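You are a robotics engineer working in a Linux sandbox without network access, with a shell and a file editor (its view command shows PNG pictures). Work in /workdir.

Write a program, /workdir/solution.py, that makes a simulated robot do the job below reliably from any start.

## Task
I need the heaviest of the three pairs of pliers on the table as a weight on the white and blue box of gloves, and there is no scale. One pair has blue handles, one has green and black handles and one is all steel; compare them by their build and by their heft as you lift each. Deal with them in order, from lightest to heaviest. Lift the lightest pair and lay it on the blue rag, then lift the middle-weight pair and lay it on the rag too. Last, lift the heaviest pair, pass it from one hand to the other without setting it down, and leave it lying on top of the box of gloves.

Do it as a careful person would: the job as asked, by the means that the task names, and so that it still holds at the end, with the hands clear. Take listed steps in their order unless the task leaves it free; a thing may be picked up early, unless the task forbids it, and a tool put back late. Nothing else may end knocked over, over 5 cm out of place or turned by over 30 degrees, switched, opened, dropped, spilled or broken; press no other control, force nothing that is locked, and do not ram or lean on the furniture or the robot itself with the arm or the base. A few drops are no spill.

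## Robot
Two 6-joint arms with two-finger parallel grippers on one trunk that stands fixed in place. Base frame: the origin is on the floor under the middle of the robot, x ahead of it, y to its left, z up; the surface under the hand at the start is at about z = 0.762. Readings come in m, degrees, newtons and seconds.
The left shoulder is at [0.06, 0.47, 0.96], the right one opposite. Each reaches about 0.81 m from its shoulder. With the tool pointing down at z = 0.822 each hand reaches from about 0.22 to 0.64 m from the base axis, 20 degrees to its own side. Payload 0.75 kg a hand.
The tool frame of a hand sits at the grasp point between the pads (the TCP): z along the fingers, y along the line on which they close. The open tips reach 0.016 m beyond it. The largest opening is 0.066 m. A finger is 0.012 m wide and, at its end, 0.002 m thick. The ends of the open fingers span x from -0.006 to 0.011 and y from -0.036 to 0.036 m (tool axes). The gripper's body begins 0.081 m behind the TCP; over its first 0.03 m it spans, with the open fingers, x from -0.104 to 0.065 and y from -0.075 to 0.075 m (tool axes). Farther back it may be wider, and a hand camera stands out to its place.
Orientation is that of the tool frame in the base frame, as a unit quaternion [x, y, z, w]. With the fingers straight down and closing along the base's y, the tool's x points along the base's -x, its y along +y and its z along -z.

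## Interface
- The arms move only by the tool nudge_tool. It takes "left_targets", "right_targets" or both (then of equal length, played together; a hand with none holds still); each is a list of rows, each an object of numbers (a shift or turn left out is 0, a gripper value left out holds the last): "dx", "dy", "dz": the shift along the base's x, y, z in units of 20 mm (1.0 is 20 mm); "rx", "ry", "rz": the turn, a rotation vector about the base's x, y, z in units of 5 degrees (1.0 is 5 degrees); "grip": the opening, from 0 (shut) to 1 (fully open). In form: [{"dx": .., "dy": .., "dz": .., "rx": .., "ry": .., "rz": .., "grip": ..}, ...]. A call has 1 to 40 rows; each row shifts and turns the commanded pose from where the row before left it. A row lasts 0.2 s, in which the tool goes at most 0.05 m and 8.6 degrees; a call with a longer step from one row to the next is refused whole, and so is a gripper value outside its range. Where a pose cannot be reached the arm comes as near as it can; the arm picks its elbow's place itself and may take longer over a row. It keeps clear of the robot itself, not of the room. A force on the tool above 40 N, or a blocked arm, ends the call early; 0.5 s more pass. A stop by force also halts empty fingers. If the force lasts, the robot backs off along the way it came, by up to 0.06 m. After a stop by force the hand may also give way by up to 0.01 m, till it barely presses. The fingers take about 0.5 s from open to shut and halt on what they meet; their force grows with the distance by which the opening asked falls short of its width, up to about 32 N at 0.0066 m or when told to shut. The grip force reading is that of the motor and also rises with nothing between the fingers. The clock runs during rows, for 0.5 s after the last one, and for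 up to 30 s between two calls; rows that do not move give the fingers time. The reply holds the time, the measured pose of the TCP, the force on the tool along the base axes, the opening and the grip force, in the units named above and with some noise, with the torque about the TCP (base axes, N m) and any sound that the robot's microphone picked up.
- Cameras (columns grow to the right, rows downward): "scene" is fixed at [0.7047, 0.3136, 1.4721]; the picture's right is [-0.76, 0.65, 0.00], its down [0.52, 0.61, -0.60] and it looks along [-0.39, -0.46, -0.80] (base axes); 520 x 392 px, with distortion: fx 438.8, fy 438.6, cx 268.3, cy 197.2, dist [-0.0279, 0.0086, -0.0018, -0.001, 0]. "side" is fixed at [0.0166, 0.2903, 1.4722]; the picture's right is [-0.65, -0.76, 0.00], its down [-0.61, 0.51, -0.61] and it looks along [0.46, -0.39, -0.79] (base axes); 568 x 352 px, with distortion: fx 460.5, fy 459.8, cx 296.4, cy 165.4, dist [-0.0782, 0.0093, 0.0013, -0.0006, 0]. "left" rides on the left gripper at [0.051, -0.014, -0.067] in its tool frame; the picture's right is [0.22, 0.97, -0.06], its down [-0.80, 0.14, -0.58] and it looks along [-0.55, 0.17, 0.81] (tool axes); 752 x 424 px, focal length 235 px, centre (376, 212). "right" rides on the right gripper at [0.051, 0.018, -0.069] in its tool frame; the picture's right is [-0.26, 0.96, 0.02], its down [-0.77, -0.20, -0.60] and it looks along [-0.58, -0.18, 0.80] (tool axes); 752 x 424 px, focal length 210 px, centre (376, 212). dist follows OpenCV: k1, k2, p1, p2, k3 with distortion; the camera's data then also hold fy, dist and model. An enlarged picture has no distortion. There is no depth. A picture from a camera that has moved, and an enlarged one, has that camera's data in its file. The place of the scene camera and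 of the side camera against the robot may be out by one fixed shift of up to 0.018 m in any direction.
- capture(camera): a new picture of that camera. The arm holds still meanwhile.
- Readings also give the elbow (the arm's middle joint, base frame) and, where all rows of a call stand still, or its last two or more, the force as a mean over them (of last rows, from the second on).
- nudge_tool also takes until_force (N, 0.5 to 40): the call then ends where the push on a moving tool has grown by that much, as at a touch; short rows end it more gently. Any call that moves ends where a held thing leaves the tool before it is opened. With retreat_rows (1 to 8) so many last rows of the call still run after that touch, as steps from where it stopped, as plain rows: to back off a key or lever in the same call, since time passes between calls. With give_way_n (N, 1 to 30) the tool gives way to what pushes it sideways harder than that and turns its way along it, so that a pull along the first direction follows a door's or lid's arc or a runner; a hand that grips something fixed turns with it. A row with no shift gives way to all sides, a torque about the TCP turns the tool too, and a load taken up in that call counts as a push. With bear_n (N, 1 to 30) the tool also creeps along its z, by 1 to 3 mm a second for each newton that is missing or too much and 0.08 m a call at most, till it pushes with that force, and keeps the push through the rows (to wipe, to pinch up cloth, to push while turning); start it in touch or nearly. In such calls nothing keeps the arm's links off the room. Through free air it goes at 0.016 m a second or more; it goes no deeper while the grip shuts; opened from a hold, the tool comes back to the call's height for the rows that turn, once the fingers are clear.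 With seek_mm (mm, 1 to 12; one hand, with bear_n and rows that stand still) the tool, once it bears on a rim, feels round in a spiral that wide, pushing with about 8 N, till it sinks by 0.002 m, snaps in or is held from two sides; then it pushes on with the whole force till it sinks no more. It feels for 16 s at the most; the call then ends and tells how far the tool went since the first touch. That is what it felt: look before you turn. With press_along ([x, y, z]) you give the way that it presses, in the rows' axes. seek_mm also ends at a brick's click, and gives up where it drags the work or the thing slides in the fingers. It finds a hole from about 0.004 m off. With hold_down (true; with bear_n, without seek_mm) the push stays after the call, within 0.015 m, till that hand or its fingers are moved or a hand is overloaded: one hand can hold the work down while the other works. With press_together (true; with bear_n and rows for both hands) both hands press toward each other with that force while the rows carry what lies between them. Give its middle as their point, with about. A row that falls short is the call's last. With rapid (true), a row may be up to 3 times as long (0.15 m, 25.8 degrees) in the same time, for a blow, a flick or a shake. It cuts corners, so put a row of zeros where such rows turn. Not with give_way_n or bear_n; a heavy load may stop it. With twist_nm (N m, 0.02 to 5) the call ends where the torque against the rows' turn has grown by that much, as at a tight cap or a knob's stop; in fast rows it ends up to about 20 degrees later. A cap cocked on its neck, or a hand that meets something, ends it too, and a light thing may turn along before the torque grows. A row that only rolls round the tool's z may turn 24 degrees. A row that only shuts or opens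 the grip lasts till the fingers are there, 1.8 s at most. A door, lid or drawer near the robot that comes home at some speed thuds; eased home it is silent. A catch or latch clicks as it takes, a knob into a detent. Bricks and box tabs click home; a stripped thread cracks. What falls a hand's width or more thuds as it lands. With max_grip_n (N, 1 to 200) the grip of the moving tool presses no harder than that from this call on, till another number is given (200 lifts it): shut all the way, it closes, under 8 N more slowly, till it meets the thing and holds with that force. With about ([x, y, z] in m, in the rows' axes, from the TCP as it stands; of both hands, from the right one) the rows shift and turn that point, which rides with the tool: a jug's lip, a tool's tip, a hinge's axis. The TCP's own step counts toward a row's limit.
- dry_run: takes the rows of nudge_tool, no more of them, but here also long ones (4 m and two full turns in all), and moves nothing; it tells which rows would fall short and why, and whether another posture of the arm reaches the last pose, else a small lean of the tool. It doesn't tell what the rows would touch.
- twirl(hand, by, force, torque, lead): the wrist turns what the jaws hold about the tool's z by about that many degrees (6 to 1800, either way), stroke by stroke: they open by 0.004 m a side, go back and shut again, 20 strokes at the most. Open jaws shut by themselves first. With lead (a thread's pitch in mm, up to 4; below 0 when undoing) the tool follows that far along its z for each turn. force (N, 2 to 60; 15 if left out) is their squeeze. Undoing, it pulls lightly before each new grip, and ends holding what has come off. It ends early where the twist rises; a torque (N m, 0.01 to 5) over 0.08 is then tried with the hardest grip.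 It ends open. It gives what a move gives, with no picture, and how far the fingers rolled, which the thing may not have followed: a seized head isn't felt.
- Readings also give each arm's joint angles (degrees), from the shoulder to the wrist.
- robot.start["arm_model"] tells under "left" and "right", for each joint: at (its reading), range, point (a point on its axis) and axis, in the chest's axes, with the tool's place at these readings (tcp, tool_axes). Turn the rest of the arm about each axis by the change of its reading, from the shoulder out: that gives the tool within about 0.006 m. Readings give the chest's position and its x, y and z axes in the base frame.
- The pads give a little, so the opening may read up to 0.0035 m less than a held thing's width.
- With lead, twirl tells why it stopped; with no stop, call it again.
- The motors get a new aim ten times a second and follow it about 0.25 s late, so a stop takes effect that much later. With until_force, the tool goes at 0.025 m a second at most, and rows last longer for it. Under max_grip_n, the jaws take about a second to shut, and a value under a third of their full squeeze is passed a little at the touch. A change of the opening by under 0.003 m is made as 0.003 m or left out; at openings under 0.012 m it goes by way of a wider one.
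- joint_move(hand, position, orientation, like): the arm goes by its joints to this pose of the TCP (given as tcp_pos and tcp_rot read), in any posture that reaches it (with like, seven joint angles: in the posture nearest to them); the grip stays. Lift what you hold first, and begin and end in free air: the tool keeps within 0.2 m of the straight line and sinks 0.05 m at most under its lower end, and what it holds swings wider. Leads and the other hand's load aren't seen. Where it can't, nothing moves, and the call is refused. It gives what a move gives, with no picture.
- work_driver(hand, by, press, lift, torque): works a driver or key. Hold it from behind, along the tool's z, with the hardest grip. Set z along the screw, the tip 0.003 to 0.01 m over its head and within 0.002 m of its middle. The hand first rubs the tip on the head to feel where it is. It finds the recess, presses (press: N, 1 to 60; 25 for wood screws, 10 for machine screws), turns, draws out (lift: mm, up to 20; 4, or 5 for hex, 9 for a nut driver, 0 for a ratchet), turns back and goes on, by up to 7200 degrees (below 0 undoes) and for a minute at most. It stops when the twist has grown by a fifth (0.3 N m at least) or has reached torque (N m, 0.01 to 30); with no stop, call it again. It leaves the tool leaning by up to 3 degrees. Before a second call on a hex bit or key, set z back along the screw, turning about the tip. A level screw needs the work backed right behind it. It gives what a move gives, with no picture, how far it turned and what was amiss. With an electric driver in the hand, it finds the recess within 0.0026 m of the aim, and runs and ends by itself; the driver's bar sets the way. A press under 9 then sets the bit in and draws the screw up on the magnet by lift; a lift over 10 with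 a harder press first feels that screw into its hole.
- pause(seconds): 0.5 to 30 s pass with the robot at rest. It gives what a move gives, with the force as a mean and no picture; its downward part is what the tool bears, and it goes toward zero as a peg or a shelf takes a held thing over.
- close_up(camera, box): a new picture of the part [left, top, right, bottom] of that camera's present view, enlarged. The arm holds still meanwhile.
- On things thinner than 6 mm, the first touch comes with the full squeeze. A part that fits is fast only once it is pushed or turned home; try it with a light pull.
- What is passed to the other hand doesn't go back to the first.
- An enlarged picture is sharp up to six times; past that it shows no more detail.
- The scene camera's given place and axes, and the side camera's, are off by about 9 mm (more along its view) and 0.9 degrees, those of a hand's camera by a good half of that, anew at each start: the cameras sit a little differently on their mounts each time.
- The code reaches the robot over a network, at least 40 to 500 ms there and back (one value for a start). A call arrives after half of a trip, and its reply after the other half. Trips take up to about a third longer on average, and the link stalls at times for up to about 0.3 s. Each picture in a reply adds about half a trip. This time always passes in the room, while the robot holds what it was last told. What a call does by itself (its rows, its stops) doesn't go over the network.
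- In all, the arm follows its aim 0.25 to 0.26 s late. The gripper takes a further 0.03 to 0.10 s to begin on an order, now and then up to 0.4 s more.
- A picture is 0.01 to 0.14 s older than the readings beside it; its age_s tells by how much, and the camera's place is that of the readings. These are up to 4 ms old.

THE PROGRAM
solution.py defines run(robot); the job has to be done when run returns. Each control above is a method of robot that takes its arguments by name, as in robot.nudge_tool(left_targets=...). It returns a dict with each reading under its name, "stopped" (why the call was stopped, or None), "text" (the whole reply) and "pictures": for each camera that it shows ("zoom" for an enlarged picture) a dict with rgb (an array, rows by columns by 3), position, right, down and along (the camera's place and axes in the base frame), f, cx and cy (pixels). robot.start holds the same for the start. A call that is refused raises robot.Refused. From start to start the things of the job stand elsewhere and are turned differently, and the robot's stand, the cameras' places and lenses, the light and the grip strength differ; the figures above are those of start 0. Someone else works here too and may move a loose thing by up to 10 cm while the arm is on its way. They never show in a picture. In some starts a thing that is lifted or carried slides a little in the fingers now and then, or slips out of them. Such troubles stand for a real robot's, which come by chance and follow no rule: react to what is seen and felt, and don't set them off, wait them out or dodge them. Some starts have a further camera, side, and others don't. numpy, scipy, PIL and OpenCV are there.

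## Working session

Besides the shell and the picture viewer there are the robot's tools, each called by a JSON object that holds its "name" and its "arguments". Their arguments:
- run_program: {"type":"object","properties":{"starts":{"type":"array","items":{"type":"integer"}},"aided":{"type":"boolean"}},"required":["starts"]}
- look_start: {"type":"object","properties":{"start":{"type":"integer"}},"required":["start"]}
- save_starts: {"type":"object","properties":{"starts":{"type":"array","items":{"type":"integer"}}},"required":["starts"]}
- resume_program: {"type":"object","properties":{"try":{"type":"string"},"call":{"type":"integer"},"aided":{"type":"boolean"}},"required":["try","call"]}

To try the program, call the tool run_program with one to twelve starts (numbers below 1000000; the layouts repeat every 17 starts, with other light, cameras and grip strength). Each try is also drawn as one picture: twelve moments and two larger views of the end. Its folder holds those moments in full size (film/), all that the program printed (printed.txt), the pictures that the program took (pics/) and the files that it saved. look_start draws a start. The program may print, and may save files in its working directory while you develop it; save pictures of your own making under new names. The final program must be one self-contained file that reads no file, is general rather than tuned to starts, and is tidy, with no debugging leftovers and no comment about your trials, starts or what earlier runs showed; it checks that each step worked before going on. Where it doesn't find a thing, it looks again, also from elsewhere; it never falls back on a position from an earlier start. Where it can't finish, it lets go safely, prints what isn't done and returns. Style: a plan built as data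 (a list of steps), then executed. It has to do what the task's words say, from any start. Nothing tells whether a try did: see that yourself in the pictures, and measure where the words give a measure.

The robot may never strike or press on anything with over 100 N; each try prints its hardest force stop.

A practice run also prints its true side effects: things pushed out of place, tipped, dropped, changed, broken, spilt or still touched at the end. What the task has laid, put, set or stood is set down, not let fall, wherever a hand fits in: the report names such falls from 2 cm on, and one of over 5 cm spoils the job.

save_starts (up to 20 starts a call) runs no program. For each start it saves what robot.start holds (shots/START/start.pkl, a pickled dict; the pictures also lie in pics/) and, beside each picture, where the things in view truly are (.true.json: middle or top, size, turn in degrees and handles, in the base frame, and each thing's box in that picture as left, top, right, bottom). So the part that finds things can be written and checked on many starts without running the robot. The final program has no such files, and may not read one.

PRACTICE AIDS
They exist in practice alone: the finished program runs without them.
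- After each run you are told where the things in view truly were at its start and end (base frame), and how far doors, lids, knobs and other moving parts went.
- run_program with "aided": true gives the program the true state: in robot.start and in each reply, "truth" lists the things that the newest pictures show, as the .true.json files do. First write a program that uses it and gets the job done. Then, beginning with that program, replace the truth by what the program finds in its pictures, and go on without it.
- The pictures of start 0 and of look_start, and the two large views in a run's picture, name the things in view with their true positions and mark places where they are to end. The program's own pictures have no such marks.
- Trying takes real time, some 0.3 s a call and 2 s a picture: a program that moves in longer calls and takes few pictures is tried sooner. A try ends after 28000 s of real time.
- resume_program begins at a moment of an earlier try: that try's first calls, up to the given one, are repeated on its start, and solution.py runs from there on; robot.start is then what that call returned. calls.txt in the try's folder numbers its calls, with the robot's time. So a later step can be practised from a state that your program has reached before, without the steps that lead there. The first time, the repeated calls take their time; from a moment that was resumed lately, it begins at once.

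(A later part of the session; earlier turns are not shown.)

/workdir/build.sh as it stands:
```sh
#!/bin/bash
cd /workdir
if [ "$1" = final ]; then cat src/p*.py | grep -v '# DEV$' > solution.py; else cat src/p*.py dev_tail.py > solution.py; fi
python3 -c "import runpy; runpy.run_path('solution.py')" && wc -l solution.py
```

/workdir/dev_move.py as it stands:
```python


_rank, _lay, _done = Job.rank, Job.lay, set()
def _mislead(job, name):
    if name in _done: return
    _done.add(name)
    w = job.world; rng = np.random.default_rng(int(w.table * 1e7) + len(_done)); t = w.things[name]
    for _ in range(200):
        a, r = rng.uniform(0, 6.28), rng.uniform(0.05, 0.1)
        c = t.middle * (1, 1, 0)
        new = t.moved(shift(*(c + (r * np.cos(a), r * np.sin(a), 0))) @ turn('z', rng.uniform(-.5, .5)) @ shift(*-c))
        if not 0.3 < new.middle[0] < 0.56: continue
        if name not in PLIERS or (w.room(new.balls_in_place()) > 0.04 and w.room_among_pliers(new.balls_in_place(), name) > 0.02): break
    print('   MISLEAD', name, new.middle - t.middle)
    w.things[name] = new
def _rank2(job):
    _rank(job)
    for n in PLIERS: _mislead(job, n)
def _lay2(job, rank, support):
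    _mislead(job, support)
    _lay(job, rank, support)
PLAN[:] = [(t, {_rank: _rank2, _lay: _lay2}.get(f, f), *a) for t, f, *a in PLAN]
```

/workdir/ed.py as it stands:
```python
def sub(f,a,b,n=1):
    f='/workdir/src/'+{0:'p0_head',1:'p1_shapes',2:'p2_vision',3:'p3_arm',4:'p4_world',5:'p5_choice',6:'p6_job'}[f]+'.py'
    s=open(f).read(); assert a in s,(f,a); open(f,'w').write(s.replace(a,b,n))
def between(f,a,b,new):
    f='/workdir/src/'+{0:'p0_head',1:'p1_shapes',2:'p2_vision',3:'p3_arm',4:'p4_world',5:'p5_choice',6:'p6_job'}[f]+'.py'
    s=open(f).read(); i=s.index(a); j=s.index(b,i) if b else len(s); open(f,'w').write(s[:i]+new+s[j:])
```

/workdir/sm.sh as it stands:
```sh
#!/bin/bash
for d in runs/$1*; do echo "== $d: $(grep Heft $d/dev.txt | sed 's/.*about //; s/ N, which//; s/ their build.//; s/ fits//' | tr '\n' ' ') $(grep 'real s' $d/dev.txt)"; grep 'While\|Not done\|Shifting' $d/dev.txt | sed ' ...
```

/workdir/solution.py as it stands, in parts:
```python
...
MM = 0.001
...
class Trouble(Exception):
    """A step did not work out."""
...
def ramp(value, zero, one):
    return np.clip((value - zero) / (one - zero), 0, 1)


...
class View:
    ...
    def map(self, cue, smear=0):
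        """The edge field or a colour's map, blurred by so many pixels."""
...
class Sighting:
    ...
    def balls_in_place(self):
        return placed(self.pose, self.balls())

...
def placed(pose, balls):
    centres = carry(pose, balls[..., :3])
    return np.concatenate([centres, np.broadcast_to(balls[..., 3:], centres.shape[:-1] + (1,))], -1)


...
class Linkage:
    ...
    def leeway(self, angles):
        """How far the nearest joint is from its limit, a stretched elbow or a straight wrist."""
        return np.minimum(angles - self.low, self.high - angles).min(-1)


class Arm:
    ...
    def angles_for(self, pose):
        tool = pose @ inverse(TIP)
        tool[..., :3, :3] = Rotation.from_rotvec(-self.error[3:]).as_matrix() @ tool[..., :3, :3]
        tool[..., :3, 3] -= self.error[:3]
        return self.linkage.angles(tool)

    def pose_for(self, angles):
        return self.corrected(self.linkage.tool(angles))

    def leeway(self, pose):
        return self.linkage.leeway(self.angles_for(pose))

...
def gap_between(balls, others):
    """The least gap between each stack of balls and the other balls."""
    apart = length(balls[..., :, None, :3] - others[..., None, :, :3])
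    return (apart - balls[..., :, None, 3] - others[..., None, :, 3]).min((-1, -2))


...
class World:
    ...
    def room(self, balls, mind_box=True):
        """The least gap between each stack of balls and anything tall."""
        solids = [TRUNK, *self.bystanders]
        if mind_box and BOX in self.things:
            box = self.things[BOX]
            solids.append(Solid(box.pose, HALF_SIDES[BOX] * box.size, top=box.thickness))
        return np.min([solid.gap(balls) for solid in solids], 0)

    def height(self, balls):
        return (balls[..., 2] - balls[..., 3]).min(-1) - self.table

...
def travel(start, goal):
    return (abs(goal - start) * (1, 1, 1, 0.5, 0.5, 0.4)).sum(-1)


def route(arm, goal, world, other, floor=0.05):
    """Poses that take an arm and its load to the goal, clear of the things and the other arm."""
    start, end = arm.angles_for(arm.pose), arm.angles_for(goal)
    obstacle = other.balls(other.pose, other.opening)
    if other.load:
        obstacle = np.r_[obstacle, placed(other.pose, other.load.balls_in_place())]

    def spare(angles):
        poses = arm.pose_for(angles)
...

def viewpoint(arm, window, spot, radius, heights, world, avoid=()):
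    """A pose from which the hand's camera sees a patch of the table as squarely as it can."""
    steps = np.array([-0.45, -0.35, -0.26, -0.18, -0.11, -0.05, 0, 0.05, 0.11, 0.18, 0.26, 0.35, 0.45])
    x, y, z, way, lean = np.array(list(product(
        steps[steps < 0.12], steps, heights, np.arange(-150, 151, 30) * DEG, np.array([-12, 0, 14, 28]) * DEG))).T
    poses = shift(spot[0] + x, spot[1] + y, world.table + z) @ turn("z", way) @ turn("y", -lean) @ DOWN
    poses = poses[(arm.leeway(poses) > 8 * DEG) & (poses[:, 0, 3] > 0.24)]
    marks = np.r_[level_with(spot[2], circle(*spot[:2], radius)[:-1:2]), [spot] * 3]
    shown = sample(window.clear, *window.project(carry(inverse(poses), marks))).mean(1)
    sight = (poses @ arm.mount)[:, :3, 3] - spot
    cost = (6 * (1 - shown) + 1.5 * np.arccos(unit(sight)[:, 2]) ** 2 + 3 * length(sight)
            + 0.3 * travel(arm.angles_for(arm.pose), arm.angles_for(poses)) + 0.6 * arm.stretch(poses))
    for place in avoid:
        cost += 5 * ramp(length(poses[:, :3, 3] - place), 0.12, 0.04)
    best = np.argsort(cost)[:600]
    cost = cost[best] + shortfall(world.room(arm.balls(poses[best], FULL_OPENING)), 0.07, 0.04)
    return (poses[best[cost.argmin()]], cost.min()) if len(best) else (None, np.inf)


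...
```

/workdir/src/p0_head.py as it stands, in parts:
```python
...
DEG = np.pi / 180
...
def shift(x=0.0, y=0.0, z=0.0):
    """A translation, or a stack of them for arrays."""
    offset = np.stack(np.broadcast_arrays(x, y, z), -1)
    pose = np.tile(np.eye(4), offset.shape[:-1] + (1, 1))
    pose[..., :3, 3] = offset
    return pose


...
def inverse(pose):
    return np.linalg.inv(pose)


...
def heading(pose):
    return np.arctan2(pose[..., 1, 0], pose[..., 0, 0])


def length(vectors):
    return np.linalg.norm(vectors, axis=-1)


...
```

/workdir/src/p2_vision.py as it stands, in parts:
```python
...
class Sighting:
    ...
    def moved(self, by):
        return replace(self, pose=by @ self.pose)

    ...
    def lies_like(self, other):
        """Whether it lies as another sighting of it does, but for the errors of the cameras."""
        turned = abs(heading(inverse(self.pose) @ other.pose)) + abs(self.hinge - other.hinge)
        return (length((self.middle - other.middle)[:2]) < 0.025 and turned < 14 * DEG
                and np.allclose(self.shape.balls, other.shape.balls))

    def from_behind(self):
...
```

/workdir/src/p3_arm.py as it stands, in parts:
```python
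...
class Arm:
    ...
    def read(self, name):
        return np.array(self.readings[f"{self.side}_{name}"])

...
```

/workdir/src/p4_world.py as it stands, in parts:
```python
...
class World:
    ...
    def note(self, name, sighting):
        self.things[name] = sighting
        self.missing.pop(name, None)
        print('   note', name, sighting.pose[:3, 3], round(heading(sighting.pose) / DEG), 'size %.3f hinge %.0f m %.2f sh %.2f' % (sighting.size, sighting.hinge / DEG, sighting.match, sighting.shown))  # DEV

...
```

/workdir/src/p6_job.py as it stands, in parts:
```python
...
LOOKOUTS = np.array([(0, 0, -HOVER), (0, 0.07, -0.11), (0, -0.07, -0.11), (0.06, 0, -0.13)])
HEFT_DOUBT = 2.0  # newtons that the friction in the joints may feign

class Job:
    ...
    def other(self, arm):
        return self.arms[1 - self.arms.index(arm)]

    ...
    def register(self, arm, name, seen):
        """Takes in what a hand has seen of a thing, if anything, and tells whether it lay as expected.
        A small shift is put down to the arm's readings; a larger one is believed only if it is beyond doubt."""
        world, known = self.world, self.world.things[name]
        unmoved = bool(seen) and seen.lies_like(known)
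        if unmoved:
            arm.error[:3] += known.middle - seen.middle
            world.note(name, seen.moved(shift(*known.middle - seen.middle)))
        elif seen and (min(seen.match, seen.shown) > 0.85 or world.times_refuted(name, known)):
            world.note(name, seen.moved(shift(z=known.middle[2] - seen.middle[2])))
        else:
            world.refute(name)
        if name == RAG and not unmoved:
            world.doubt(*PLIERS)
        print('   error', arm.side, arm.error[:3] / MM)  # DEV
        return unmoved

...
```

```bash
cd /workdir && cp -r src v/src_015 && python3 - <<'E'
from ed import *
sub(2,'''        turned = abs(heading(inverse(self.pose) @ other.pose)) + abs(self.hinge - other.hinge)
        return (length((self.middle - other.middle)[:2]) < 0.025 and turned < 14 * DEG
''','''        turned = abs(heading(inverse(self.pose) @ other.pose)) + abs(self.hinge - other.hinge)
        play = 0.025 if self.shape.holds else 0.04
        return (length((self.middle - other.middle)[:2]) < play and turned < 14 * DEG
''')
sub(6,'''            arm.error[:3] += known.middle - seen.middle
            world.note(name, seen.moved(shift(*known.middle - seen.middle)))
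''','''            error = np.clip(known.middle - seen.middle, -READING_DRIFT, READING_DRIFT)
            arm.error[:3] += error
            world.note(name, seen.moved(shift(*error)))
''')
sub(6,'''HEFT_DOUBT =''','''READING_DRIFT = np.array([0.02, 0.02, 0.05])  # how far a hand's error may change with its posture
HEFT_DOUBT =''')
E
cat > t29.py <<'E'
import pickle, glob, numpy as np
# path of the hand while carrying: least x and greatest z, against the ends
for d in sorted(glob.glob('runs/013_*')):
    st, log = pickle.load(open(d + '/log.pkl', 'rb'))
    txt = open(d + '/dev.txt').read().splitlines()
    def at(s): return int(next(l for l in txt if s in l)[1:].split(']')[0])
    a, b, c = at('Done: lift the heaviest'), at('Done: pass'), at('Done: lay the heaviest')
    out = []
    for side, i, j in (('left', a, b), ('right', b, c)):
        P = []
        pos = None
        for n, k, r in log[:j]:
            if n == 'nudge_tool' and isinstance(r, dict):
                rows = k.get(side + '_targets')
                if rows and pos is not None and len(rows) > 8 and log.index((n, k, r)) >= i if False else False: pass
        pos = None
        for q, (n, k, r) in enumerate(log[:j]):
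            if n != 'nudge_tool' or not isinstance(r, dict): continue
            rows = k.get(side + '_targets')
            if q >= i and rows and r[side + '_gripper_width'] < 0.02:
                P += list(pos + np.cumsum([[w.get(x, 0) * .02 for x in ('dx', 'dy', 'dz')] for w in rows], 0))
            pos = np.array(r[side + '_tcp_pos'])
        P = np.array(P)
        out.append('%s from %s to %s minx %.2f maxz %.2f' % (side, P[0].round(2), P[-1].round(2), P[:, 0].min(), P[:, 2].max()))
    print(d[9:], *out)
E
python3 t29.py
```

```text
start1001 left from [0.51 0.12 0.86] to [0.41 0.05 0.94] minx 0.38 maxz 0.94 right from [0.45 0.02 0.96] to [ 0.45 -0.13  0.85] minx 0.37 maxz 0.97
start20003 left from [0.53 0.06 0.88] to [0.44 0.02 0.94] minx 0.37 maxz 0.98 right from [ 0.4  -0.02  0.96] to [ 0.43 -0.14  0.86] minx 0.39 maxz 0.96
start300007 left from [0.53 0.04 0.87] to [0.42 0.06 0.92] minx 0.30 maxz 1.01 right from [0.4  0.02 0.93] to [ 0.34 -0.13  0.86] minx 0.33 maxz 0.95
start53 left from [0.5  0.1  0.88] to [0.38 0.06 1.03] minx 0.33 maxz 1.03 right from [0.42 0.05 1.02] to [ 0.45 -0.13  0.86] minx 0.37 maxz 1.02
start54 left from [0.56 0.11 0.86] to [0.45 0.06 0.91] minx 0.31 maxz 1.00 right from [ 0.42 -0.    0.91] to [ 0.5  -0.2   0.86] minx 0.42 maxz 0.96
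start55 left from [0.49 0.08 0.88] to [0.38 0.04 0.99] minx 0.32 maxz 1.02 right from [0.41 0.01 1.01] to [ 0.44 -0.18  0.85] minx 0.35 maxz 1.01
start57 left from [0.57 0.15 0.85] to [0.45 0.02 0.96] minx 0.45 maxz 0.96 right from [ 0.49 -0.03  0.96] to [ 0.51 -0.17  0.86] minx 0.46 maxz 0.98
start58 left from [0.55 0.11 0.88] to [0.45 0.05 0.95] minx 0.31 maxz 1.08 right from [0.44 0.02 0.97] to [ 0.43 -0.16  0.85] minx 0.43 maxz 0.97
start61 left from [ 0.51 -0.02  0.85] to [ 0.34 -0.08  0.97] minx 0.33 maxz 0.99 right from [ 0.36 -0.13  0.9 ] to [ 0.48 -0.36  0.86] minx 0.36 maxz 0.94
start63 left from [0.53 0.03 0.86] to [0.48 0.01 0.95] minx 0.41 maxz 0.99 right from [ 0.45 -0.04  0.95] to [ 0.44 -0.22  0.85] minx 0.41 maxz 0.95
start654321 left from [0.53 0.04 0.87] to [0.44 0.07 0.93] minx 0.40 maxz 0.98 right from [0.41 0.02 0.93] to [ 0.34 -0.12  0.86] minx 0.34 maxz 0.95
start67 left from [0.48 0.13 0.87] to [0.37 0.08 1.  ] minx 0.29 maxz 1.00 right from [0.32 0.07 0.98] to [ 0.41 -0.08  0.85] minx 0.28 maxz 0.98
```

```bash
cd /workdir && python3 - <<'E'
from ed import *
between(4,'def route(','def viewpoint(','''def ways(arm, start, end):
    """Ever wider ways between two postures, as lists of postures. A load is first tried near the straight
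    line, which keeps it over the table."""
    random = np.random.default_rng(0)
    here, there = arm.pose_for(np.array([start, end]))[:, :3, 3]

    def detours(scales, straight):
        for scale in scales:
            shares = np.array([0.25, 0.5, 0.75]) if straight else random.uniform((0, 0.6), (0.4, 1))
            poses = arm.pose_for(start + np.outer(shares, end - start))
            if straight:
                poses[:, :3, 3] = here + np.outer(shares, there - here)
            swerve = random.normal((-0.3, 0, 0.7), 0.4) + random.normal(0, 0.25, (len(shares), 3))
            poses[:, :3, 3] += scale * swerve
            if arm.leeway(poses).min() >= 0:
                yield [start, *arm.angles_for(poses), end]

    if arm.load:
        yield from (way for way in detours(np.linspace(0, 0.1, 40), True)
                    if sum(map(travel, way, way[1:])) < 1.3 * travel(start, end) + 0.2)
    yield [start, end]
    yield from detours(np.linspace(0.02, 0.25, 150), False)


def route(arm, goal, world, other, floor=0.05):
    """Poses that take an arm and its load to the goal, clear of the things and the other arm."""
    start, end = arm.angles_for(arm.pose), arm.angles_for(goal)
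    obstacle = other.balls(other.pose, other.opening)
    if other.load:
        obstacle = np.r_[obstacle, placed(other.pose, other.load.balls_in_place())]

    def spare(angles):
        poses = arm.pose_for(angles)
        balls = arm.balls(poses, arm.opening)
        if arm.load:
            balls = np.concatenate([balls, placed(poses, arm.load.balls_in_place())], -2)
        return np.stack([world.room(balls) - 0.035, gap_between(balls, obstacle) - 0.04,
                         world.height(balls) - floor], -1)

    def leg(a, b):
        return np.linspace(a, b, int(travel(a, b) / (4 * DEG)) + 2)[1:]

    needed = np.minimum(0, spare(np.array([start, end]))) - 3 * MM
    best = -np.inf, None
    for way in ways(arm, start, end):
        angles = np.concatenate(list(map(leg, way, way[1:])))
        near = ramp(np.array([travel(start, angles), travel(end, angles)]), 0.6, 0.1)[..., None]
        best = max(best, ((spare(angles) - (needed[:, None] * near).min(0)).min(), angles), key=itemgetter(0))
        if best[0] >= 0:
            break
    if arm.load: print('   route', len(way), round(best[0], 3), arm.pose_for(best[1])[:, :3, 3].min(0), arm.pose_for(best[1])[:, :3, 3].max(0), 'elbow', np.round(best[1][[0, best[1][:, 2].argmin(), -1], 2] / DEG))  # DEV
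    if best[0] < -0.015:
        raise Trouble(f"no free way for the {arm.side} arm")
    return arm.pose_for(best[1])


''')
sub(4,'def ways(','def ways_between(')
sub(4,'for way in ways(arm','for way in ways_between(arm')
E
./build.sh && cat dev_move.py >> solution.py
```

```text
2056 solution.py
```

{"name": "run_program", "arguments": {"starts": [70,78,80,81,83,92], "aided": true}}

```text
start 70: the program ran to its end; ended at 446 s after 276 calls; force stops 0; side effects: none; picture: runs/016_start70/film.png
truly, at the start (base frame, m): small blue pliers middle [0.402, 0.109, 0.77], turned 3.0 degrees; blue rag middle [0.352, 0.212, 0.769], its own corners [[0.256, 0.276, 0.769], [0.288, 0.121, 0.769], [0.442, 0.151, 0.772], [0.411, 0.305, 0.769]], 100% lying open; green handled pliers middle [0.291, -0.053, 0.771], turned 91.0 degrees; multitool pliers middle [0.517, 0.126, 0.774], turned 24.0 degrees; box of nitrile gloves middle [0.457, -0.108, 0.799], turned -1.0 degrees; green handled pliers handle middle [0.28, -0.045, 0.771], turned to 0.0 degrees (shut 0.0, open 32.0); cleaner spray trigger middle [0.615, 0.289, 0.946], turned to -0.0 degrees (shut 0.0, open 20.0); small blue pliers handle middle [0.411, 0.12, 0.77], turned to 0.0 degrees (shut 0.0, open 32.0); cleaner spray middle [0.608, 0.259, 0.878], turned -104.0 degrees; multitool handle middle [0.558, 0.091, 0.774], turned to 0.0 degrees (shut 42.0, open 0.0); medium flat screwdriver bit middle [0.482, -0.271, 0.771], turned 140.0 degrees; folded used tissue middle [0.407, -0.324, 0.77], its own corners [[0.397, -0.292, 0.768], [0.395, -0.292, 0.769], [0.395, -0.293, 0.769], [0.398, -0.292, 0.77]], 29% lying open; jar lid middle [0.676, 0.142, 0.861], turned -99.0 degrees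; large cross screwdriver bit middle [0.491, -0.295, 0.771], turned -170.0 degrees; bit extension middle [0.505, -0.294, 0.772], turned -82.0 degrees; waste oil jar middle [0.676, 0.142, 0.815], turned -99.0 degrees
truly, at the end (base frame, m): small blue pliers middle [0.381, 0.217, 0.774], turned 106.0 degrees; blue rag middle [0.351, 0.213, 0.769], its own corners [[0.257, 0.276, 0.769], [0.289, 0.122, 0.769], [0.441, 0.153, 0.772], [0.411, 0.305, 0.769]], 100% lying open; green handled pliers middle [0.319, 0.199, 0.775], turned -82.0 degrees; multitool pliers middle [0.443, -0.13, 0.84], turned 23.0 degrees; box of nitrile gloves middle [0.457, -0.108, 0.799], turned -1.0 degrees; greasy tissue shred middle [0.323, -0.489, 0.771], turned -124.0 degrees; greasy tissue wad middle [0.358, -0.508, 0.771]; sandpaper strip middle [0.337, -0.518, 0.768], turned -120.0 degrees; greasy tissue shred middle [0.38, -0.463, 0.771], turned -167.0 degrees; sandpaper strip middle [0.37, -0.486, 0.768], turned -132.0 degrees; red screwdriver middle [0.394, -0.535, 0.774], turned -173.0 degrees; greasy tissue shred middle [0.398, -0.493, 0.771], turned -166.0 degrees; aluminium work tray middle [0.407, -0.443, 0.778], turned -85.0 degrees; sandpaper strip middle [0.334, -0.556, 0.769], turned -49.0 degrees; sandpaper strip middle [0.318, -0.561, 0.768], turned -96.0 degrees; greasy tissue shred middle [0.415, -0.446, 0.77], turned 169.0 degrees
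truly, parts that move: green handled pliers handle turns from 0 (shut) to 32 (open) degrees: 0 at the start, 0 to 0 on the way, -0 at the end; cleaner spray trigger turns from 0 (shut) to 20 (open) degrees: -0 at the start, -0 to -0 on the way, -0 at the end; small blue pliers handle turns from 0 (shut) to 32 (open) degrees: 0 at the start, 0 to 0 on the way, -0 at the end; multitool handle turns from 42 (shut) to 0 (open) degrees: 0 at the start, 0 to 42 on the way, 14.2 at the end; black reel crank turns from 0 (shut) to 360 (open) degrees: 0 at the start, 0 to 0 on the way, 0 at the end; black reel rotor turns from 0 (shut) to 360 (open) degrees: 0 at the start, 0 to 0 on the way, 0 at the end; black reel spool turns from 0 (shut) to 360 (open) degrees: -0 at the start, -0 to -0 on the way, -0 at the end; black reel bail turns from 0 (shut) to 100 (open) degrees: 0 at the start, 0 to 0 on the way, 0 at the end

start 78: the program ran to its end; ended at 655 s after 329 calls; force stops 0; side effects: none; picture: runs/016_start78/film.png
truly, at the start (base frame, m): small blue pliers middle [0.423, -0.232, 0.763], turned -27.0 degrees; blue rag middle [0.433, -0.113, 0.762], its own corners [[0.352, -0.031, 0.762], [0.352, -0.189, 0.762], [0.509, -0.191, 0.765], [0.509, -0.034, 0.763]], 100% lying open; green handled pliers middle [0.347, -0.278, 0.764], turned -95.0 degrees; multitool pliers middle [0.593, -0.257, 0.767], turned 75.0 degrees; box of nitrile gloves middle [0.471, -0.393, 0.792], turned 178.0 degrees; green handled pliers handle middle [0.357, -0.288, 0.764], turned to 0.0 degrees (shut 0.0, open 32.0); small blue pliers handle middle [0.435, -0.226, 0.763], turned to 0.0 degrees (shut 0.0, open 32.0); folded used tissue middle [0.377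, -0.649, 0.763], its own corners [[0.374, -0.615, 0.761], [0.372, -0.616, 0.762], [0.371, -0.616, 0.762], [0.374, -0.616, 0.763]], 29% lying open; large cross screwdriver bit middle [0.465, -0.638, 0.764], turned 178.0 degrees; bit extension middle [0.479, -0.64, 0.766], turned -94.0 degrees; black reel crank middle [0.604, -0.518, 0.771], turned to 0.0 degrees (shut 0.0, open 360.0); sandpaper sheet middle [0.547, -0.614, 0.759], its own corners [[0.551, -0.557, 0.759], [0.49, -0.613, 0.759], [0.542, -0.671, 0.759], [0.603, -0.616, 0.759]], 100% lying open; open reel housing middle [0.425, -0.711, 0.77], turned -122.0 degrees; greasy tissue shred middle [0.532, -0.658, 0.761], turned -9.0 degrees; black reel middle [0.661, -0.524, 0.808], turned 50.0 degrees; greasy tissue shred middle [0.422, -0.737, 0.763], turned -118.0 degrees
truly, at the end (base frame, m): small blue pliers middle [0.401, -0.104, 0.767], turned -71.0 degrees; blue rag middle [0.432, -0.114, 0.763], its own corners [[0.355, -0.035, 0.762], [0.354, -0.186, 0.762], [0.509, -0.187, 0.765], [0.506, -0.044, 0.763]], 93% lying open; green handled pliers middle [0.463, -0.112, 0.768], turned 97.0 degrees; multitool pliers middle [0.472, -0.367, 0.833], turned -164.0 degrees; box of nitrile gloves middle [0.47, -0.394, 0.792], turned 178.0 degrees; multitool handle middle [0.463, -0.42, 0.833], turned to 0.1 degrees (shut 42.0, open 0.0); folded used tissue middle [0.377, -0.649, 0.763], its own corners [[0.374, -0.615, 0.761], [0.372, -0.616, 0.762], [0.371, -0.616, 0.762], [0.374, -0.616, 0.763]], 29% lying open; medium flat screwdriver bit middle [0.461, -0.612, 0.764], turned 128.0 degrees; large cross screwdriver bit middle [0.465, -0.638, 0.764], turned 178.0 degrees; bit extension middle [0.479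, -0.64, 0.766], turned -94.0 degrees; open reel housing middle [0.425, -0.711, 0.77], turned -122.0 degrees; black reel crank middle [0.604, -0.518, 0.771], turned to 0.0 degrees (shut 0.0, open 360.0); sandpaper sheet middle [0.547, -0.614, 0.759], its own corners [[0.551, -0.557, 0.759], [0.49, -0.613, 0.759], [0.542, -0.671, 0.759], [0.603, -0.616, 0.759]], 100% lying open; greasy tissue shred middle [0.532, -0.658, 0.761], turned -9.0 degrees; aluminium work tray middle [0.353, -0.766, 0.771], turned -96.0 degrees; greasy tissue shred middle [0.36, -0.77, 0.763], turned 157.0 degrees
truly, parts that move: green handled pliers handle turns from 0 (shut) to 32 (open) degrees: 0 at the start, 0 to 0 on the way, -0 at the end; small blue pliers handle turns from 0 (shut) to 32 (open) degrees: 0 at the start, 0 to 0 on the way, -0 at the end; black reel crank turns from 0 (shut) to 360 (open) degrees: 0 at the start, 0 to 0 on the way, 0 at the end; gold spooled reel crank turns from 0 (shut) to 360 (open) degrees: 0 at the start, 0 to 0 on the way, 0 at the end; multitool handle turns from 42 (shut) to 0 (open) degrees: 0 at the start, 0 to 18.6 on the way, 0.1 at the end; cleaner spray trigger turns from 0 (shut) to 20 (open) degrees: -0 at the start, -0 to -0 on the way, -0 at the end; black reel bail turns from 0 (shut) to 100 (open) degrees: 0 at the start, 0 to 0 on the way, 0 at the end; black reel spool turns from 0 (shut) to 360 (open) degrees: -0 at the start, -0 to -0 on the way, -0 at the end

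start 80: the program ran to its end; ended at 604 s after 380 calls; force stops 0; side effects: none; picture: runs/016_start80/film.png
truly, at the start (base frame, m): small blue pliers middle [0.469, -0.038, 0.76], turned 0.0 degrees; blue rag middle [0.44, 0.158, 0.759], its own corners [[0.354, 0.233, 0.759], [0.365, 0.076, 0.759], [0.522, 0.085, 0.762], [0.511, 0.241, 0.76]], 100% lying open; green handled pliers middle [0.47, -0.003, 0.761], turned 9.0 degrees; multitool pliers middle [0.606, 0.056, 0.764], turned 152.0 degrees; box of nitrile gloves middle [0.436, -0.194, 0.789], turned 149.0 degrees; cleaner spray trigger middle [0.652, 0.258, 0.936], turned to -0.0 degrees (shut 0.0, open 20.0); cleaner spray middle [0.65, 0.227, 0.869], turned -94.0 degrees; green handled pliers handle middle [0.478, 0.01, 0.761], turned to 0.0 degrees (shut 0.0, open 32.0); small blue pliers handle middle [0.477, -0.027, 0.76], turned to 0.0 degrees (shut 0.0, open 32.0); multitool handle middle [0.609, 0.109, 0.764], turned to 0.0 degrees (shut 42.0, open 0.0); folded used tissue middle [0.422, -0.381, 0.76], its own corners [[0.417, -0.348, 0.758], [0.414, -0.348, 0.759], [0.414, -0.349, 0.759], [0.417, -0.349, 0.76]], 29% lying open; medium flat screwdriver bit middle [0.503, -0.339, 0.761], turned 132.0 degrees; large cross screwdriver bit middle [0.509, -0.364, 0.761], turned -178.0 degrees; bit extension middle [0.523, -0.365, 0.763], turned -90.0 degrees; open reel housing middle [0.474, -0.44, 0.767], turned -118.0 degrees; sandpaper sheet middle [0.588, -0.335, 0.756], its own corners [[0.589, -0.278, 0.756], [0.531, -0.337, 0.756], [0.587, -0.392, 0.756], [0.645, -0.332, 0.756]], 100% lying open
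truly, at the end (base frame, m): small blue pliers middle [0.414, 0.189, 0.764], turned -171.0 degrees; blue rag middle [0.441, 0.156, 0.759], its own corners [[0.359, 0.233, 0.759], [0.366, 0.077, 0.759], [0.521, 0.084, 0.762], [0.509, 0.24, 0.76]], 100% lying open; green handled pliers middle [0.446, 0.122, 0.765], turned 1.0 degrees; multitool pliers middle [0.462, -0.172, 0.83], turned 165.0 degrees; box of nitrile gloves middle [0.436, -0.194, 0.789], turned 149.0 degrees; greasy tissue shred middle [0.316, -0.533, 0.761], turned -132.0 degrees; greasy tissue shred middle [0.376, -0.515, 0.761], turned -175.0 degrees; aluminium work tray middle [0.406, -0.499, 0.768], turned -92.0 degrees; folded used tissue middle [0.422, -0.381, 0.76], its own corners [[0.417, -0.348, 0.758], [0.414, -0.348, 0.759], [0.414, -0.349, 0.759], [0.417, -0.349, 0.76]], 29% lying open; sandpaper strip middle [0.363, -0.537, 0.758], turned -140.0 degrees; greasy tissue shred middle [0.413, -0.503, 0.76], turned 161.0 degrees; greasy tissue wad middle [0.348, -0.557, 0.761]; sandpaper strip middle [0.327, -0.564, 0.758], turned -128.0 degrees; greasy tissue shred middle [0.39, -0.547, 0.761], turned -174.0 degrees; sandpaper strip middle [0.408, -0.537, 0.758], turned -161.0 degrees; red screwdriver middle [0.38, -0.588, 0.764], turned 179.0 degrees
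truly, parts that move: cleaner spray trigger turns from 0 (shut) to 20 (open) degrees: -0 at the start, -0 to -0 on the way, -0 at the end; green handled pliers handle turns from 0 (shut) to 32 (open) degrees: 0 at the start, 0 to 9.3 on the way, 0 at the end; small blue pliers handle turns from 0 (shut) to 32 (open) degrees: 0 at the start, 0 to 1 on the way, 0 at the end; multitool handle turns from 42 (shut) to 0 (open) degrees: 0 at the start, 0 to 1.9 on the way, 0.3 at the end; black reel crank turns from 0 (shut) to 360 (open) degrees: 0 at the start, 0 to 0 on the way, 0 at the end

start 81: the program ran to its end; ended at 596 s after 312 calls; force stops 0; side effects: none; picture: runs/016_start81/film.png
truly, at the start (base frame, m): small blue pliers middle [0.463, 0.265, 0.765], turned -147.0 degrees; blue rag middle [0.42, 0.381, 0.764], its own corners [[0.328, 0.45, 0.764], [0.351, 0.295, 0.764], [0.506, 0.314, 0.767], [0.485, 0.469, 0.764]], 100% lying open; green handled pliers middle [0.359, 0.225, 0.766], turned 109.0 degrees; multitool pliers middle [0.582, 0.303, 0.769], turned 37.0 degrees; box of nitrile gloves middle [0.525, 0.027, 0.794], turned 23.0 degrees; green handled pliers handle middle [0.345, 0.23, 0.766], turned to 0.0 degrees (shut 0.0, open 32.0); folded used tissue middle [0.439, -0.157, 0.765], its own corners [[0.432, -0.125, 0.763], [0.429, -0.125, 0.764], [0.429, -0.126, 0.764], [0.432, -0.125, 0.765]], 29% lying open; medium flat screwdriver bit middle [0.518, -0.11, 0.766], turned 136.0 degrees; small blue pliers handle middle [0.461, 0.251, 0.765], turned to 0.0 degrees (shut 0.0, open 32.0); large cross screwdriver bit middle [0.525, -0.134, 0.766], turned -174.0 degrees; bit extension middle [0.54, -0.135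, 0.767], turned -86.0 degrees; open reel housing middle [0.495, -0.212, 0.772], turned -114.0 degrees; cleaner spray trigger middle [0.624, 0.482, 0.941], turned to -0.0 degrees (shut 0.0, open 20.0); cleaner spray middle [0.599, 0.463, 0.873], turned -142.0 degrees; aluminium work tray middle [0.432, -0.277, 0.773], turned -88.0 degrees; greasy tissue shred middle [0.44, -0.28, 0.765], turned 165.0 degrees
truly, at the end (base frame, m): small blue pliers middle [0.448, 0.384, 0.769], turned -88.0 degrees; blue rag middle [0.421, 0.382, 0.764], its own corners [[0.329, 0.448, 0.764], [0.354, 0.296, 0.764], [0.507, 0.317, 0.768], [0.485, 0.469, 0.764]], 100% lying open; green handled pliers middle [0.396, 0.378, 0.77], turned 94.0 degrees; multitool pliers middle [0.484, 0.016, 0.835], turned -56.0 degrees; box of nitrile gloves middle [0.525, 0.027, 0.794], turned 23.0 degrees; green handled pliers handle middle [0.384, 0.386, 0.77], turned to -0.0 degrees (shut 0.0, open 32.0); sandpaper strip middle [0.334, -0.431, 0.763], turned -62.0 degrees; sandpaper strip middle [0.336, -0.424, 0.763], turned -57.0 degrees; sandpaper strip middle [0.325, -0.408, 0.764], turned -52.0 degrees; sandpaper strip middle [0.345, -0.426, 0.763], turned -117.0 degrees; sandpaper strip middle [0.331, -0.4, 0.764], turned -59.0 degrees; sandpaper strip middle [0.347, -0.412, 0.764], turned -161.0 degrees; sandpaper strip middle [0.351, -0.401, 0.763], turned -99.0 degrees; sandpaper strip middle [0.335, -0.388, 0.763], turned -100.0 degrees; sandpaper strip middle [0.351, -0.384, 0.764], turned -52.0 degrees; sandpaper strip middle [0.361, -0.39, 0.763], turned -162.0 degrees
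truly, parts that move: green handled pliers handle turns from 0 (shut) to 32 (open) degrees: 0 at the start, 0 to 0 on the way, -0 at the end; small blue pliers handle turns from 0 (shut) to 32 (open) degrees: 0 at the start, 0 to 0 on the way, -0 at the end; cleaner spray trigger turns from 0 (shut) to 20 (open) degrees: -0 at the start, -0 to -0 on the way, -0 at the end; multitool handle turns from 42 (shut) to 0 (open) degrees: 0 at the start, 0 to 42 on the way, 0 at the end; black reel bail turns from 0 (shut) to 100 (open) degrees: 0 at the start, 0 to 0 on the way, 0 at the end; black reel drag knob turns from 0 (shut) to 270 (open) degrees: 90 at the start, 90 to 90 on the way, 90 at the end; black reel crank turns from 0 (shut) to 360 (open) degrees: 0 at the start, 0 to 0 on the way, 0 at the end

start 83: the program ran to its end; ended at 768 s after 404 calls; force stops 0; side effects: none; picture: runs/016_start83/film.png
truly, at the start (base frame, m): small blue pliers middle [0.422, 0.034, 0.761], turned -95.0 degrees; blue rag middle [0.39, 0.182, 0.76], its own corners [[0.305, 0.259, 0.76], [0.314, 0.102, 0.76], [0.47, 0.108, 0.763], [0.462, 0.265, 0.76]], 100% lying open; green handled pliers middle [0.345, 0.007, 0.762], turned -42.0 degrees; multitool pliers middle [0.545, 0.062, 0.765], turned -180.0 degrees; box of nitrile gloves middle [0.436, -0.167, 0.79], turned 139.0 degrees; cleaner spray trigger middle [0.637, 0.283, 0.937], turned to -0.0 degrees (shut 0.0, open 20.0); cleaner spray middle [0.609, 0.269, 0.869], turned -153.0 degrees; multitool handle middle [0.522, 0.11, 0.765], turned to 0.0 degrees (shut 42.0, open 0.0); small blue pliers handle middle [0.431, 0.024, 0.761], turned to 0.0 degrees (shut 0.0, open 32.0);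 green handled pliers handle middle [0.359, 0.01, 0.762], turned to 0.0 degrees (shut 0.0, open 32.0); medium flat screwdriver bit middle [0.446, -0.315, 0.762], turned 131.0 degrees; folded used tissue middle [0.364, -0.356, 0.761], its own corners [[0.36, -0.323, 0.759], [0.357, -0.323, 0.76], [0.357, -0.324, 0.76], [0.36, -0.324, 0.761]], 29% lying open; large cross screwdriver bit middle [0.452, -0.34, 0.762], turned -178.0 degrees; bit extension middle [0.466, -0.342, 0.763], turned -91.0 degrees; jar lid middle [0.684, 0.052, 0.852], turned -37.0 degrees; black reel crank middle [0.595, -0.206, 0.768], turned to 0.0 degrees (shut 0.0, open 360.0)
truly, at the end (base frame, m): small blue pliers middle [0.424, 0.183, 0.765], turned 114.0 degrees; blue rag middle [0.39, 0.184, 0.76], its own corners [[0.307, 0.259, 0.76], [0.316, 0.104, 0.76], [0.469, 0.115, 0.764], [0.461, 0.265, 0.761]], 99% lying open; green handled pliers middle [0.359, 0.18, 0.766], turned -94.0 degrees; multitool pliers middle [0.457, -0.161, 0.831], turned 164.0 degrees; box of nitrile gloves middle [0.437, -0.165, 0.79], turned 139.0 degrees; aluminium work tray middle [0.347, -0.474, 0.769], turned -93.0 degrees; greasy tissue shred middle [0.317, -0.49, 0.762], turned -176.0 degrees; greasy tissue shred middle [0.354, -0.478, 0.761], turned 160.0 degrees; sandpaper strip middle [0.304, -0.512, 0.759], turned -141.0 degrees; greasy tissue shred middle [0.33, -0.522, 0.762], turned -174.0 degrees; sandpaper strip middle [0.349, -0.511, 0.759], turned -162.0 degrees; greasy tissue shred middle [0.257, -0.507, 0.762], turned -133.0 degrees; greasy tissue wad middle [0.289, -0.531, 0.762]; spool shaft middle [0.363, -0.522, 0.761], turned -143.0 degrees; sandpaper strip middle [0.4, -0.473,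 0.759], turned 161.0 degrees; folded used tissue middle [0.364, -0.356, 0.761], its own corners [[0.36, -0.323, 0.759], [0.357, -0.323, 0.76], [0.357, -0.324, 0.76], [0.36, -0.324, 0.761]], 29% lying open
truly, parts that move: cleaner spray trigger turns from 0 (shut) to 20 (open) degrees: -0 at the start, -0 to -0 on the way, -0 at the end; multitool handle turns from 42 (shut) to 0 (open) degrees: 0 at the start, 0 to 42 on the way, 38.1 at the end; small blue pliers handle turns from 0 (shut) to 32 (open) degrees: 0 at the start, 0 to 0 on the way, -0 at the end; green handled pliers handle turns from 0 (shut) to 32 (open) degrees: 0 at the start, 0 to 0 on the way, -0 at the end; black reel crank turns from 0 (shut) to 360 (open) degrees: 0 at the start, 0 to 0 on the way, 0 at the end; black reel bail turns from 0 (shut) to 100 (open) degrees: 0 at the start, 0 to 0 on the way, 0 at the end; black reel drag knob turns from 0 (shut) to 270 (open) degrees: 90 at the start, 90 to 90 on the way, 90 at the end; black reel spool turns from 0 (shut) to 360 (open) degrees: -0 at the start, -0 to -0 on the way, -0 at the end

start 92: the program ran to its end; ended at 405 s after 259 calls; force stops 0; side effects: none; picture: runs/016_start92/film.png
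truly, at the start (base frame, m): small blue pliers middle [0.411, 0.028, 0.765], turned -72.0 degrees; blue rag middle [0.405, 0.192, 0.764], its own corners [[0.319, 0.268, 0.764], [0.33, 0.111, 0.764], [0.486, 0.119, 0.767], [0.476, 0.276, 0.765]], 100% lying open; green handled pliers middle [0.302, 0.012, 0.766], turned 61.0 degrees; multitool pliers middle [0.601, 0.126, 0.769], turned 86.0 degrees; box of nitrile gloves middle [0.415, -0.148, 0.794], turned -174.0 degrees; medium flat screwdriver bit middle [0.467, -0.304, 0.766], turned 132.0 degrees; folded used tissue middle [0.386, -0.346, 0.765], its own corners [[0.381, -0.313, 0.763], [0.378, -0.314, 0.764], [0.378, -0.314, 0.764], [0.381, -0.314, 0.765]], 29% lying open; large cross screwdriver bit middle [0.473, -0.329, 0.766], turned -178.0 degrees; small blue pliers handle middle [0.423, 0.023, 0.765], turned to 0.0 degrees (shut 0.0, open 32.0); bit extension middle [0.487, -0.331, 0.767], turned -90.0 degrees; black reel crank middle [0.595, -0.149, 0.772], turned to 0.0 degrees (shut 0.0, open 360.0); green handled pliers handle middle [0.296, 0.025, 0.766], turned to 0.0 degrees (shut 0.0, open 32.0); black reel middle [0.622, -0.199, 0.81], turned -7.0 degrees; sandpaper sheet middle [0.552, -0.301, 0.761], its own corners [[0.553, -0.244, 0.761], [0.495, -0.303, 0.761], [0.551, -0.357, 0.761], [0.609, -0.298, 0.761]], 100% lying open; cleaner spray trigger middle [0.623, 0.285, 0.941], turned to -0.0 degrees (shut 0.0, open 20.0); open reel housing middle [0.437, -0.405, 0.772], turned -118.0 degrees
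truly, at the end (base frame, m): small blue pliers middle [0.38, 0.187, 0.769], turned 77.0 degrees; blue rag middle [0.406, 0.192, 0.764], its own corners [[0.317, 0.265, 0.764], [0.333, 0.115, 0.764], [0.489, 0.121, 0.768], [0.473, 0.276, 0.765]], 100% lying open; green handled pliers middle [0.438, 0.182, 0.77], turned -87.0 degrees; multitool pliers middle [0.423, -0.113, 0.835], turned -159.0 degrees; box of nitrile gloves middle [0.416, -0.149, 0.794], turned -174.0 degrees; greasy tissue shred middle [0.28, -0.498, 0.766], turned -132.0 degrees; greasy tissue shred middle [0.34, -0.48, 0.766], turned -175.0 degrees; greasy tissue wad middle [0.312, -0.522, 0.766]; sandpaper strip middle [0.327, -0.502, 0.763], turned -140.0 degrees; aluminium work tray middle [0.369, -0.465, 0.773], turned -92.0 degrees; greasy tissue shred middle [0.353, -0.512, 0.766], turned -174.0 degrees; sandpaper strip middle [0.29, -0.529, 0.763], turned -128.0 degrees; greasy tissue shred middle [0.377, -0.468, 0.765], turned 161.0 degrees; red screwdriver middle [0.344, -0.553, 0.769], turned 179.0 degrees; sandpaper strip middle [0.372, -0.502, 0.763], turned -161.0 degrees; spool shaft middle [0.386, -0.512, 0.765], turned -142.0 degrees
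truly, parts that move: small blue pliers handle turns from 0 (shut) to 32 (open) degrees: 0 at the start, 0 to 0 on the way, 0 at the end; black reel crank turns from 0 (shut) to 360 (open) degrees: 0 at the start, 0 to 0 on the way, 0 at the end; green handled pliers handle turns from 0 (shut) to 32 (open) degrees: 0 at the start, 0 to 0 on the way, -0 at the end; cleaner spray trigger turns from 0 (shut) to 20 (open) degrees: -0 at the start, -0 to -0 on the way, -0 at the end; multitool handle turns from 42 (shut) to 0 (open) degrees: 0 at the start, 0 to 6.7 on the way, 0.5 at the end; black reel rotor turns from 0 (shut) to 360 (open) degrees: 0 at the start, 0 to 0 on the way, 0 at the end; black reel bail turns from 0 (shut) to 100 (open) degrees: 0 at the start, 0 to 0 on the way, 0 at the end; black reel spool turns from 0 (shut) to 360 (open) degrees: -0 at the start, -0 to -0 on the way, -0 at the end
```

```bash
cd /workdir && ./sm.sh 016 | grep -v 'did not show in the expected'; grep -c 'did not show in the exp' runs/016*/dev.txt; grep -h route runs/016_start{70,83,92}/dev.txt | cut -c1-120 | tail -32
```

```text
== runs/016_start70: 1.9 1.2 3.4  [276] real s 706 cpu 79
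== runs/016_start78: -0.1 2.0 4.8  [329] real s 901 cpu 101
[192] Shifting the all-steel pliers on the table, to where the next hand can reach them.
== runs/016_start80: 1.9 1.9 3.9  [380] real s 1016 cpu 105
[76] lift the lightest pliers: the fingers shut to 0 mm instead of 27 mm.
[156] lay the lightest pliers on the rag: the blue-handled pliers did not come to lie on the blue rag.
[181] lay the lightest pliers on the rag: the pliers slipped out of the left hand.
== runs/016_start81: 0.9 1.9 4.0  [312] real s 844 cpu 68
[24] find the things: the blue rag did not show in enough views.
[38] find the things: the blue rag did not show in enough views.
[52] find the things: the blue rag did not show in enough views.
== runs/016_start83: 0.7 1.6 3.6  [404] real s 1203 cpu 138
[216] pass the heaviest pliers to the other hand: the right hand did not see the free handle within its reach.
[238] pass the heaviest pliers to the other hand: the right hand did not see the free handle within its reach.
[258] pass the heaviest pliers to the other hand: the right hand did not see the free handle within its reach.
[306] pass the heaviest pliers to the other hand: the hands could not meet with this grip.
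== runs/016_start92: 1.6 1.3 3.3  [259] real s 641 cpu 72
runs/016_start70/dev.txt:3
runs/016_start78/dev.txt:3
runs/016_start80/dev.txt:4
runs/016_start81/dev.txt:3
runs/016_start83/dev.txt:3
runs/016_start92/dev.txt:3
[83]    route 5 0.033 [0.4271 0.2409 0.8438] [0.4276 0.2426 0.8465] elbow [88. 88. 90.]
[89]    route 5 0.026 [0.4215 0.1778 0.8434] [0.4264 0.2409 0.8438] elbow [89. 59. 59.]
[92]    route 5 0.026 [0.4207 0.1778 0.8428] [0.4215 0.178  0.8438] elbow [60. 59. 59.]
[148]    route 5 0.015 [0.3305 0.0301 0.8406] [0.3608 0.1994 0.8491] elbow [ 85.  85. 104.]
[152]    route 5 0.037 [0.3604 0.1987 0.8406] [0.3608 0.1994 0.843 ] elbow [103. 103. 104.]
[207]    route 5 0.005 [ 0.3857 -0.0008  0.8485] [0.5004 0.1193 0.947 ] elbow [68. 66. 97.]
[223]    route 5 0.041 [0.3914 0.0346 0.9038] [0.3996 0.0349 0.9458] elbow [ 98.  98. 103.]
[246]    route 4 0.009 [ 0.257  -0.0077  0.9122] [0.378  0.1477 1.0335] elbow [104.  97. 101.]
[262]    route 5 0.017 [ 0.3    -0.002   0.9767] [0.3352 0.4465 1.0294] elbow [101.  96. 102.]
[272]    route 5 0.07 [0.3025 0.2947 1.0337] [0.3787 0.4398 1.0594] elbow [101.  84.  84.]
[275]    route 5 0.085 [0.3    0.3031 1.0294] [0.3754 0.4465 1.0566] elbow [ 85.  85. 102.]
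[285]    route 5 0.003 [0.3024 0.0667 0.8356] [0.4586 0.4419 1.0269] elbow [102.  41.  41.]
[334]    route 2 0.01 [ 0.3898 -0.0001  0.838 ] [0.4953 0.0886 1.0036] elbow [61. 61. 89.]
[355]    route 5 0.036 [ 0.356  -0.0702  0.9006] [0.4001 0.0328 1.0035] elbow [87. 50. 59.]
[360]    route 5 0.043 [ 0.3515 -0.0807  0.8996] [ 0.3546 -0.0701  0.9028] elbow [59. 59. 65.]
[362]    route 5 0.043 [ 0.3515 -0.0815  0.8996] [ 0.3517 -0.0807  0.9   ] elbow [65. 65. 65.]
[364]    route 5 0.045 [ 0.3429 -0.1514  0.9024] [ 0.3511 -0.0871  0.9264] elbow [67. 67. 80.]
[366]    route 5 0.072 [ 0.3444 -0.1433  0.9314] [ 0.3605 -0.0127  0.9331] elbow [78. 35. 35.]
[373]    route 5 0.043 [ 0.3639 -0.1703  0.9009] [ 0.4265 -0.018   0.9307] elbow [36. 36. 63.]
[377]    route 5 0.042 [ 0.4257 -0.1712  0.9007] [ 0.4265 -0.1703  0.9009] elbow [63. 63. 63.]
[75]    route 5 0.033 [0.4219 0.0406 0.8457] [0.4447 0.119  0.8505] elbow [59. 59. 72.]
[77]    route 5 0.033 [0.4437 0.1179 0.8426] [0.4447 0.119  0.8457] elbow [72. 72. 72.]
[84]    route 5 0.007 [0.3783 0.1222 0.8448] [0.4425 0.1864 0.8458] elbow [72. 72. 81.]
[87]    route 5 0.041 [0.3783 0.1847 0.8458] [0.3795 0.1864 0.8471] elbow [79. 79. 81.]
[139]    route 5 0.034 [0.3243 0.0373 0.8458] [0.4413 0.1702 0.8532] elbow [70. 61. 61.]
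[142]    route 5 0.037 [0.4407 0.1699 0.8455] [0.4413 0.1702 0.8458] elbow [60. 60. 61.]
[197]    route 4 0.0 [0.3503 0.0219 0.8407] [0.5644 0.1202 0.9874] elbow [38. 38. 94.]
[218]    route 5 0.033 [ 0.4123 -0.1446  0.8938] [0.518  0.0354 0.9673] elbow [68. 36. 37.]
[223]    route 5 0.034 [ 0.5171 -0.1437  0.8947] [ 0.518  -0.1355  0.8961] elbow [38. 38. 45.]
[225]    route 5 0.035 [ 0.5171 -0.1355  0.8955] [ 0.5171 -0.1353  0.8961] elbow [45. 45. 45.]
[231]    route 5 0.033 [ 0.4509 -0.1621  0.8961] [ 0.5137 -0.1365  0.8962] elbow [46. 46. 72.]
[234]    route 5 0.035 [ 0.4509 -0.1622  0.8961] [ 0.4512 -0.1621  0.8968] elbow [72. 72. 72.]
```

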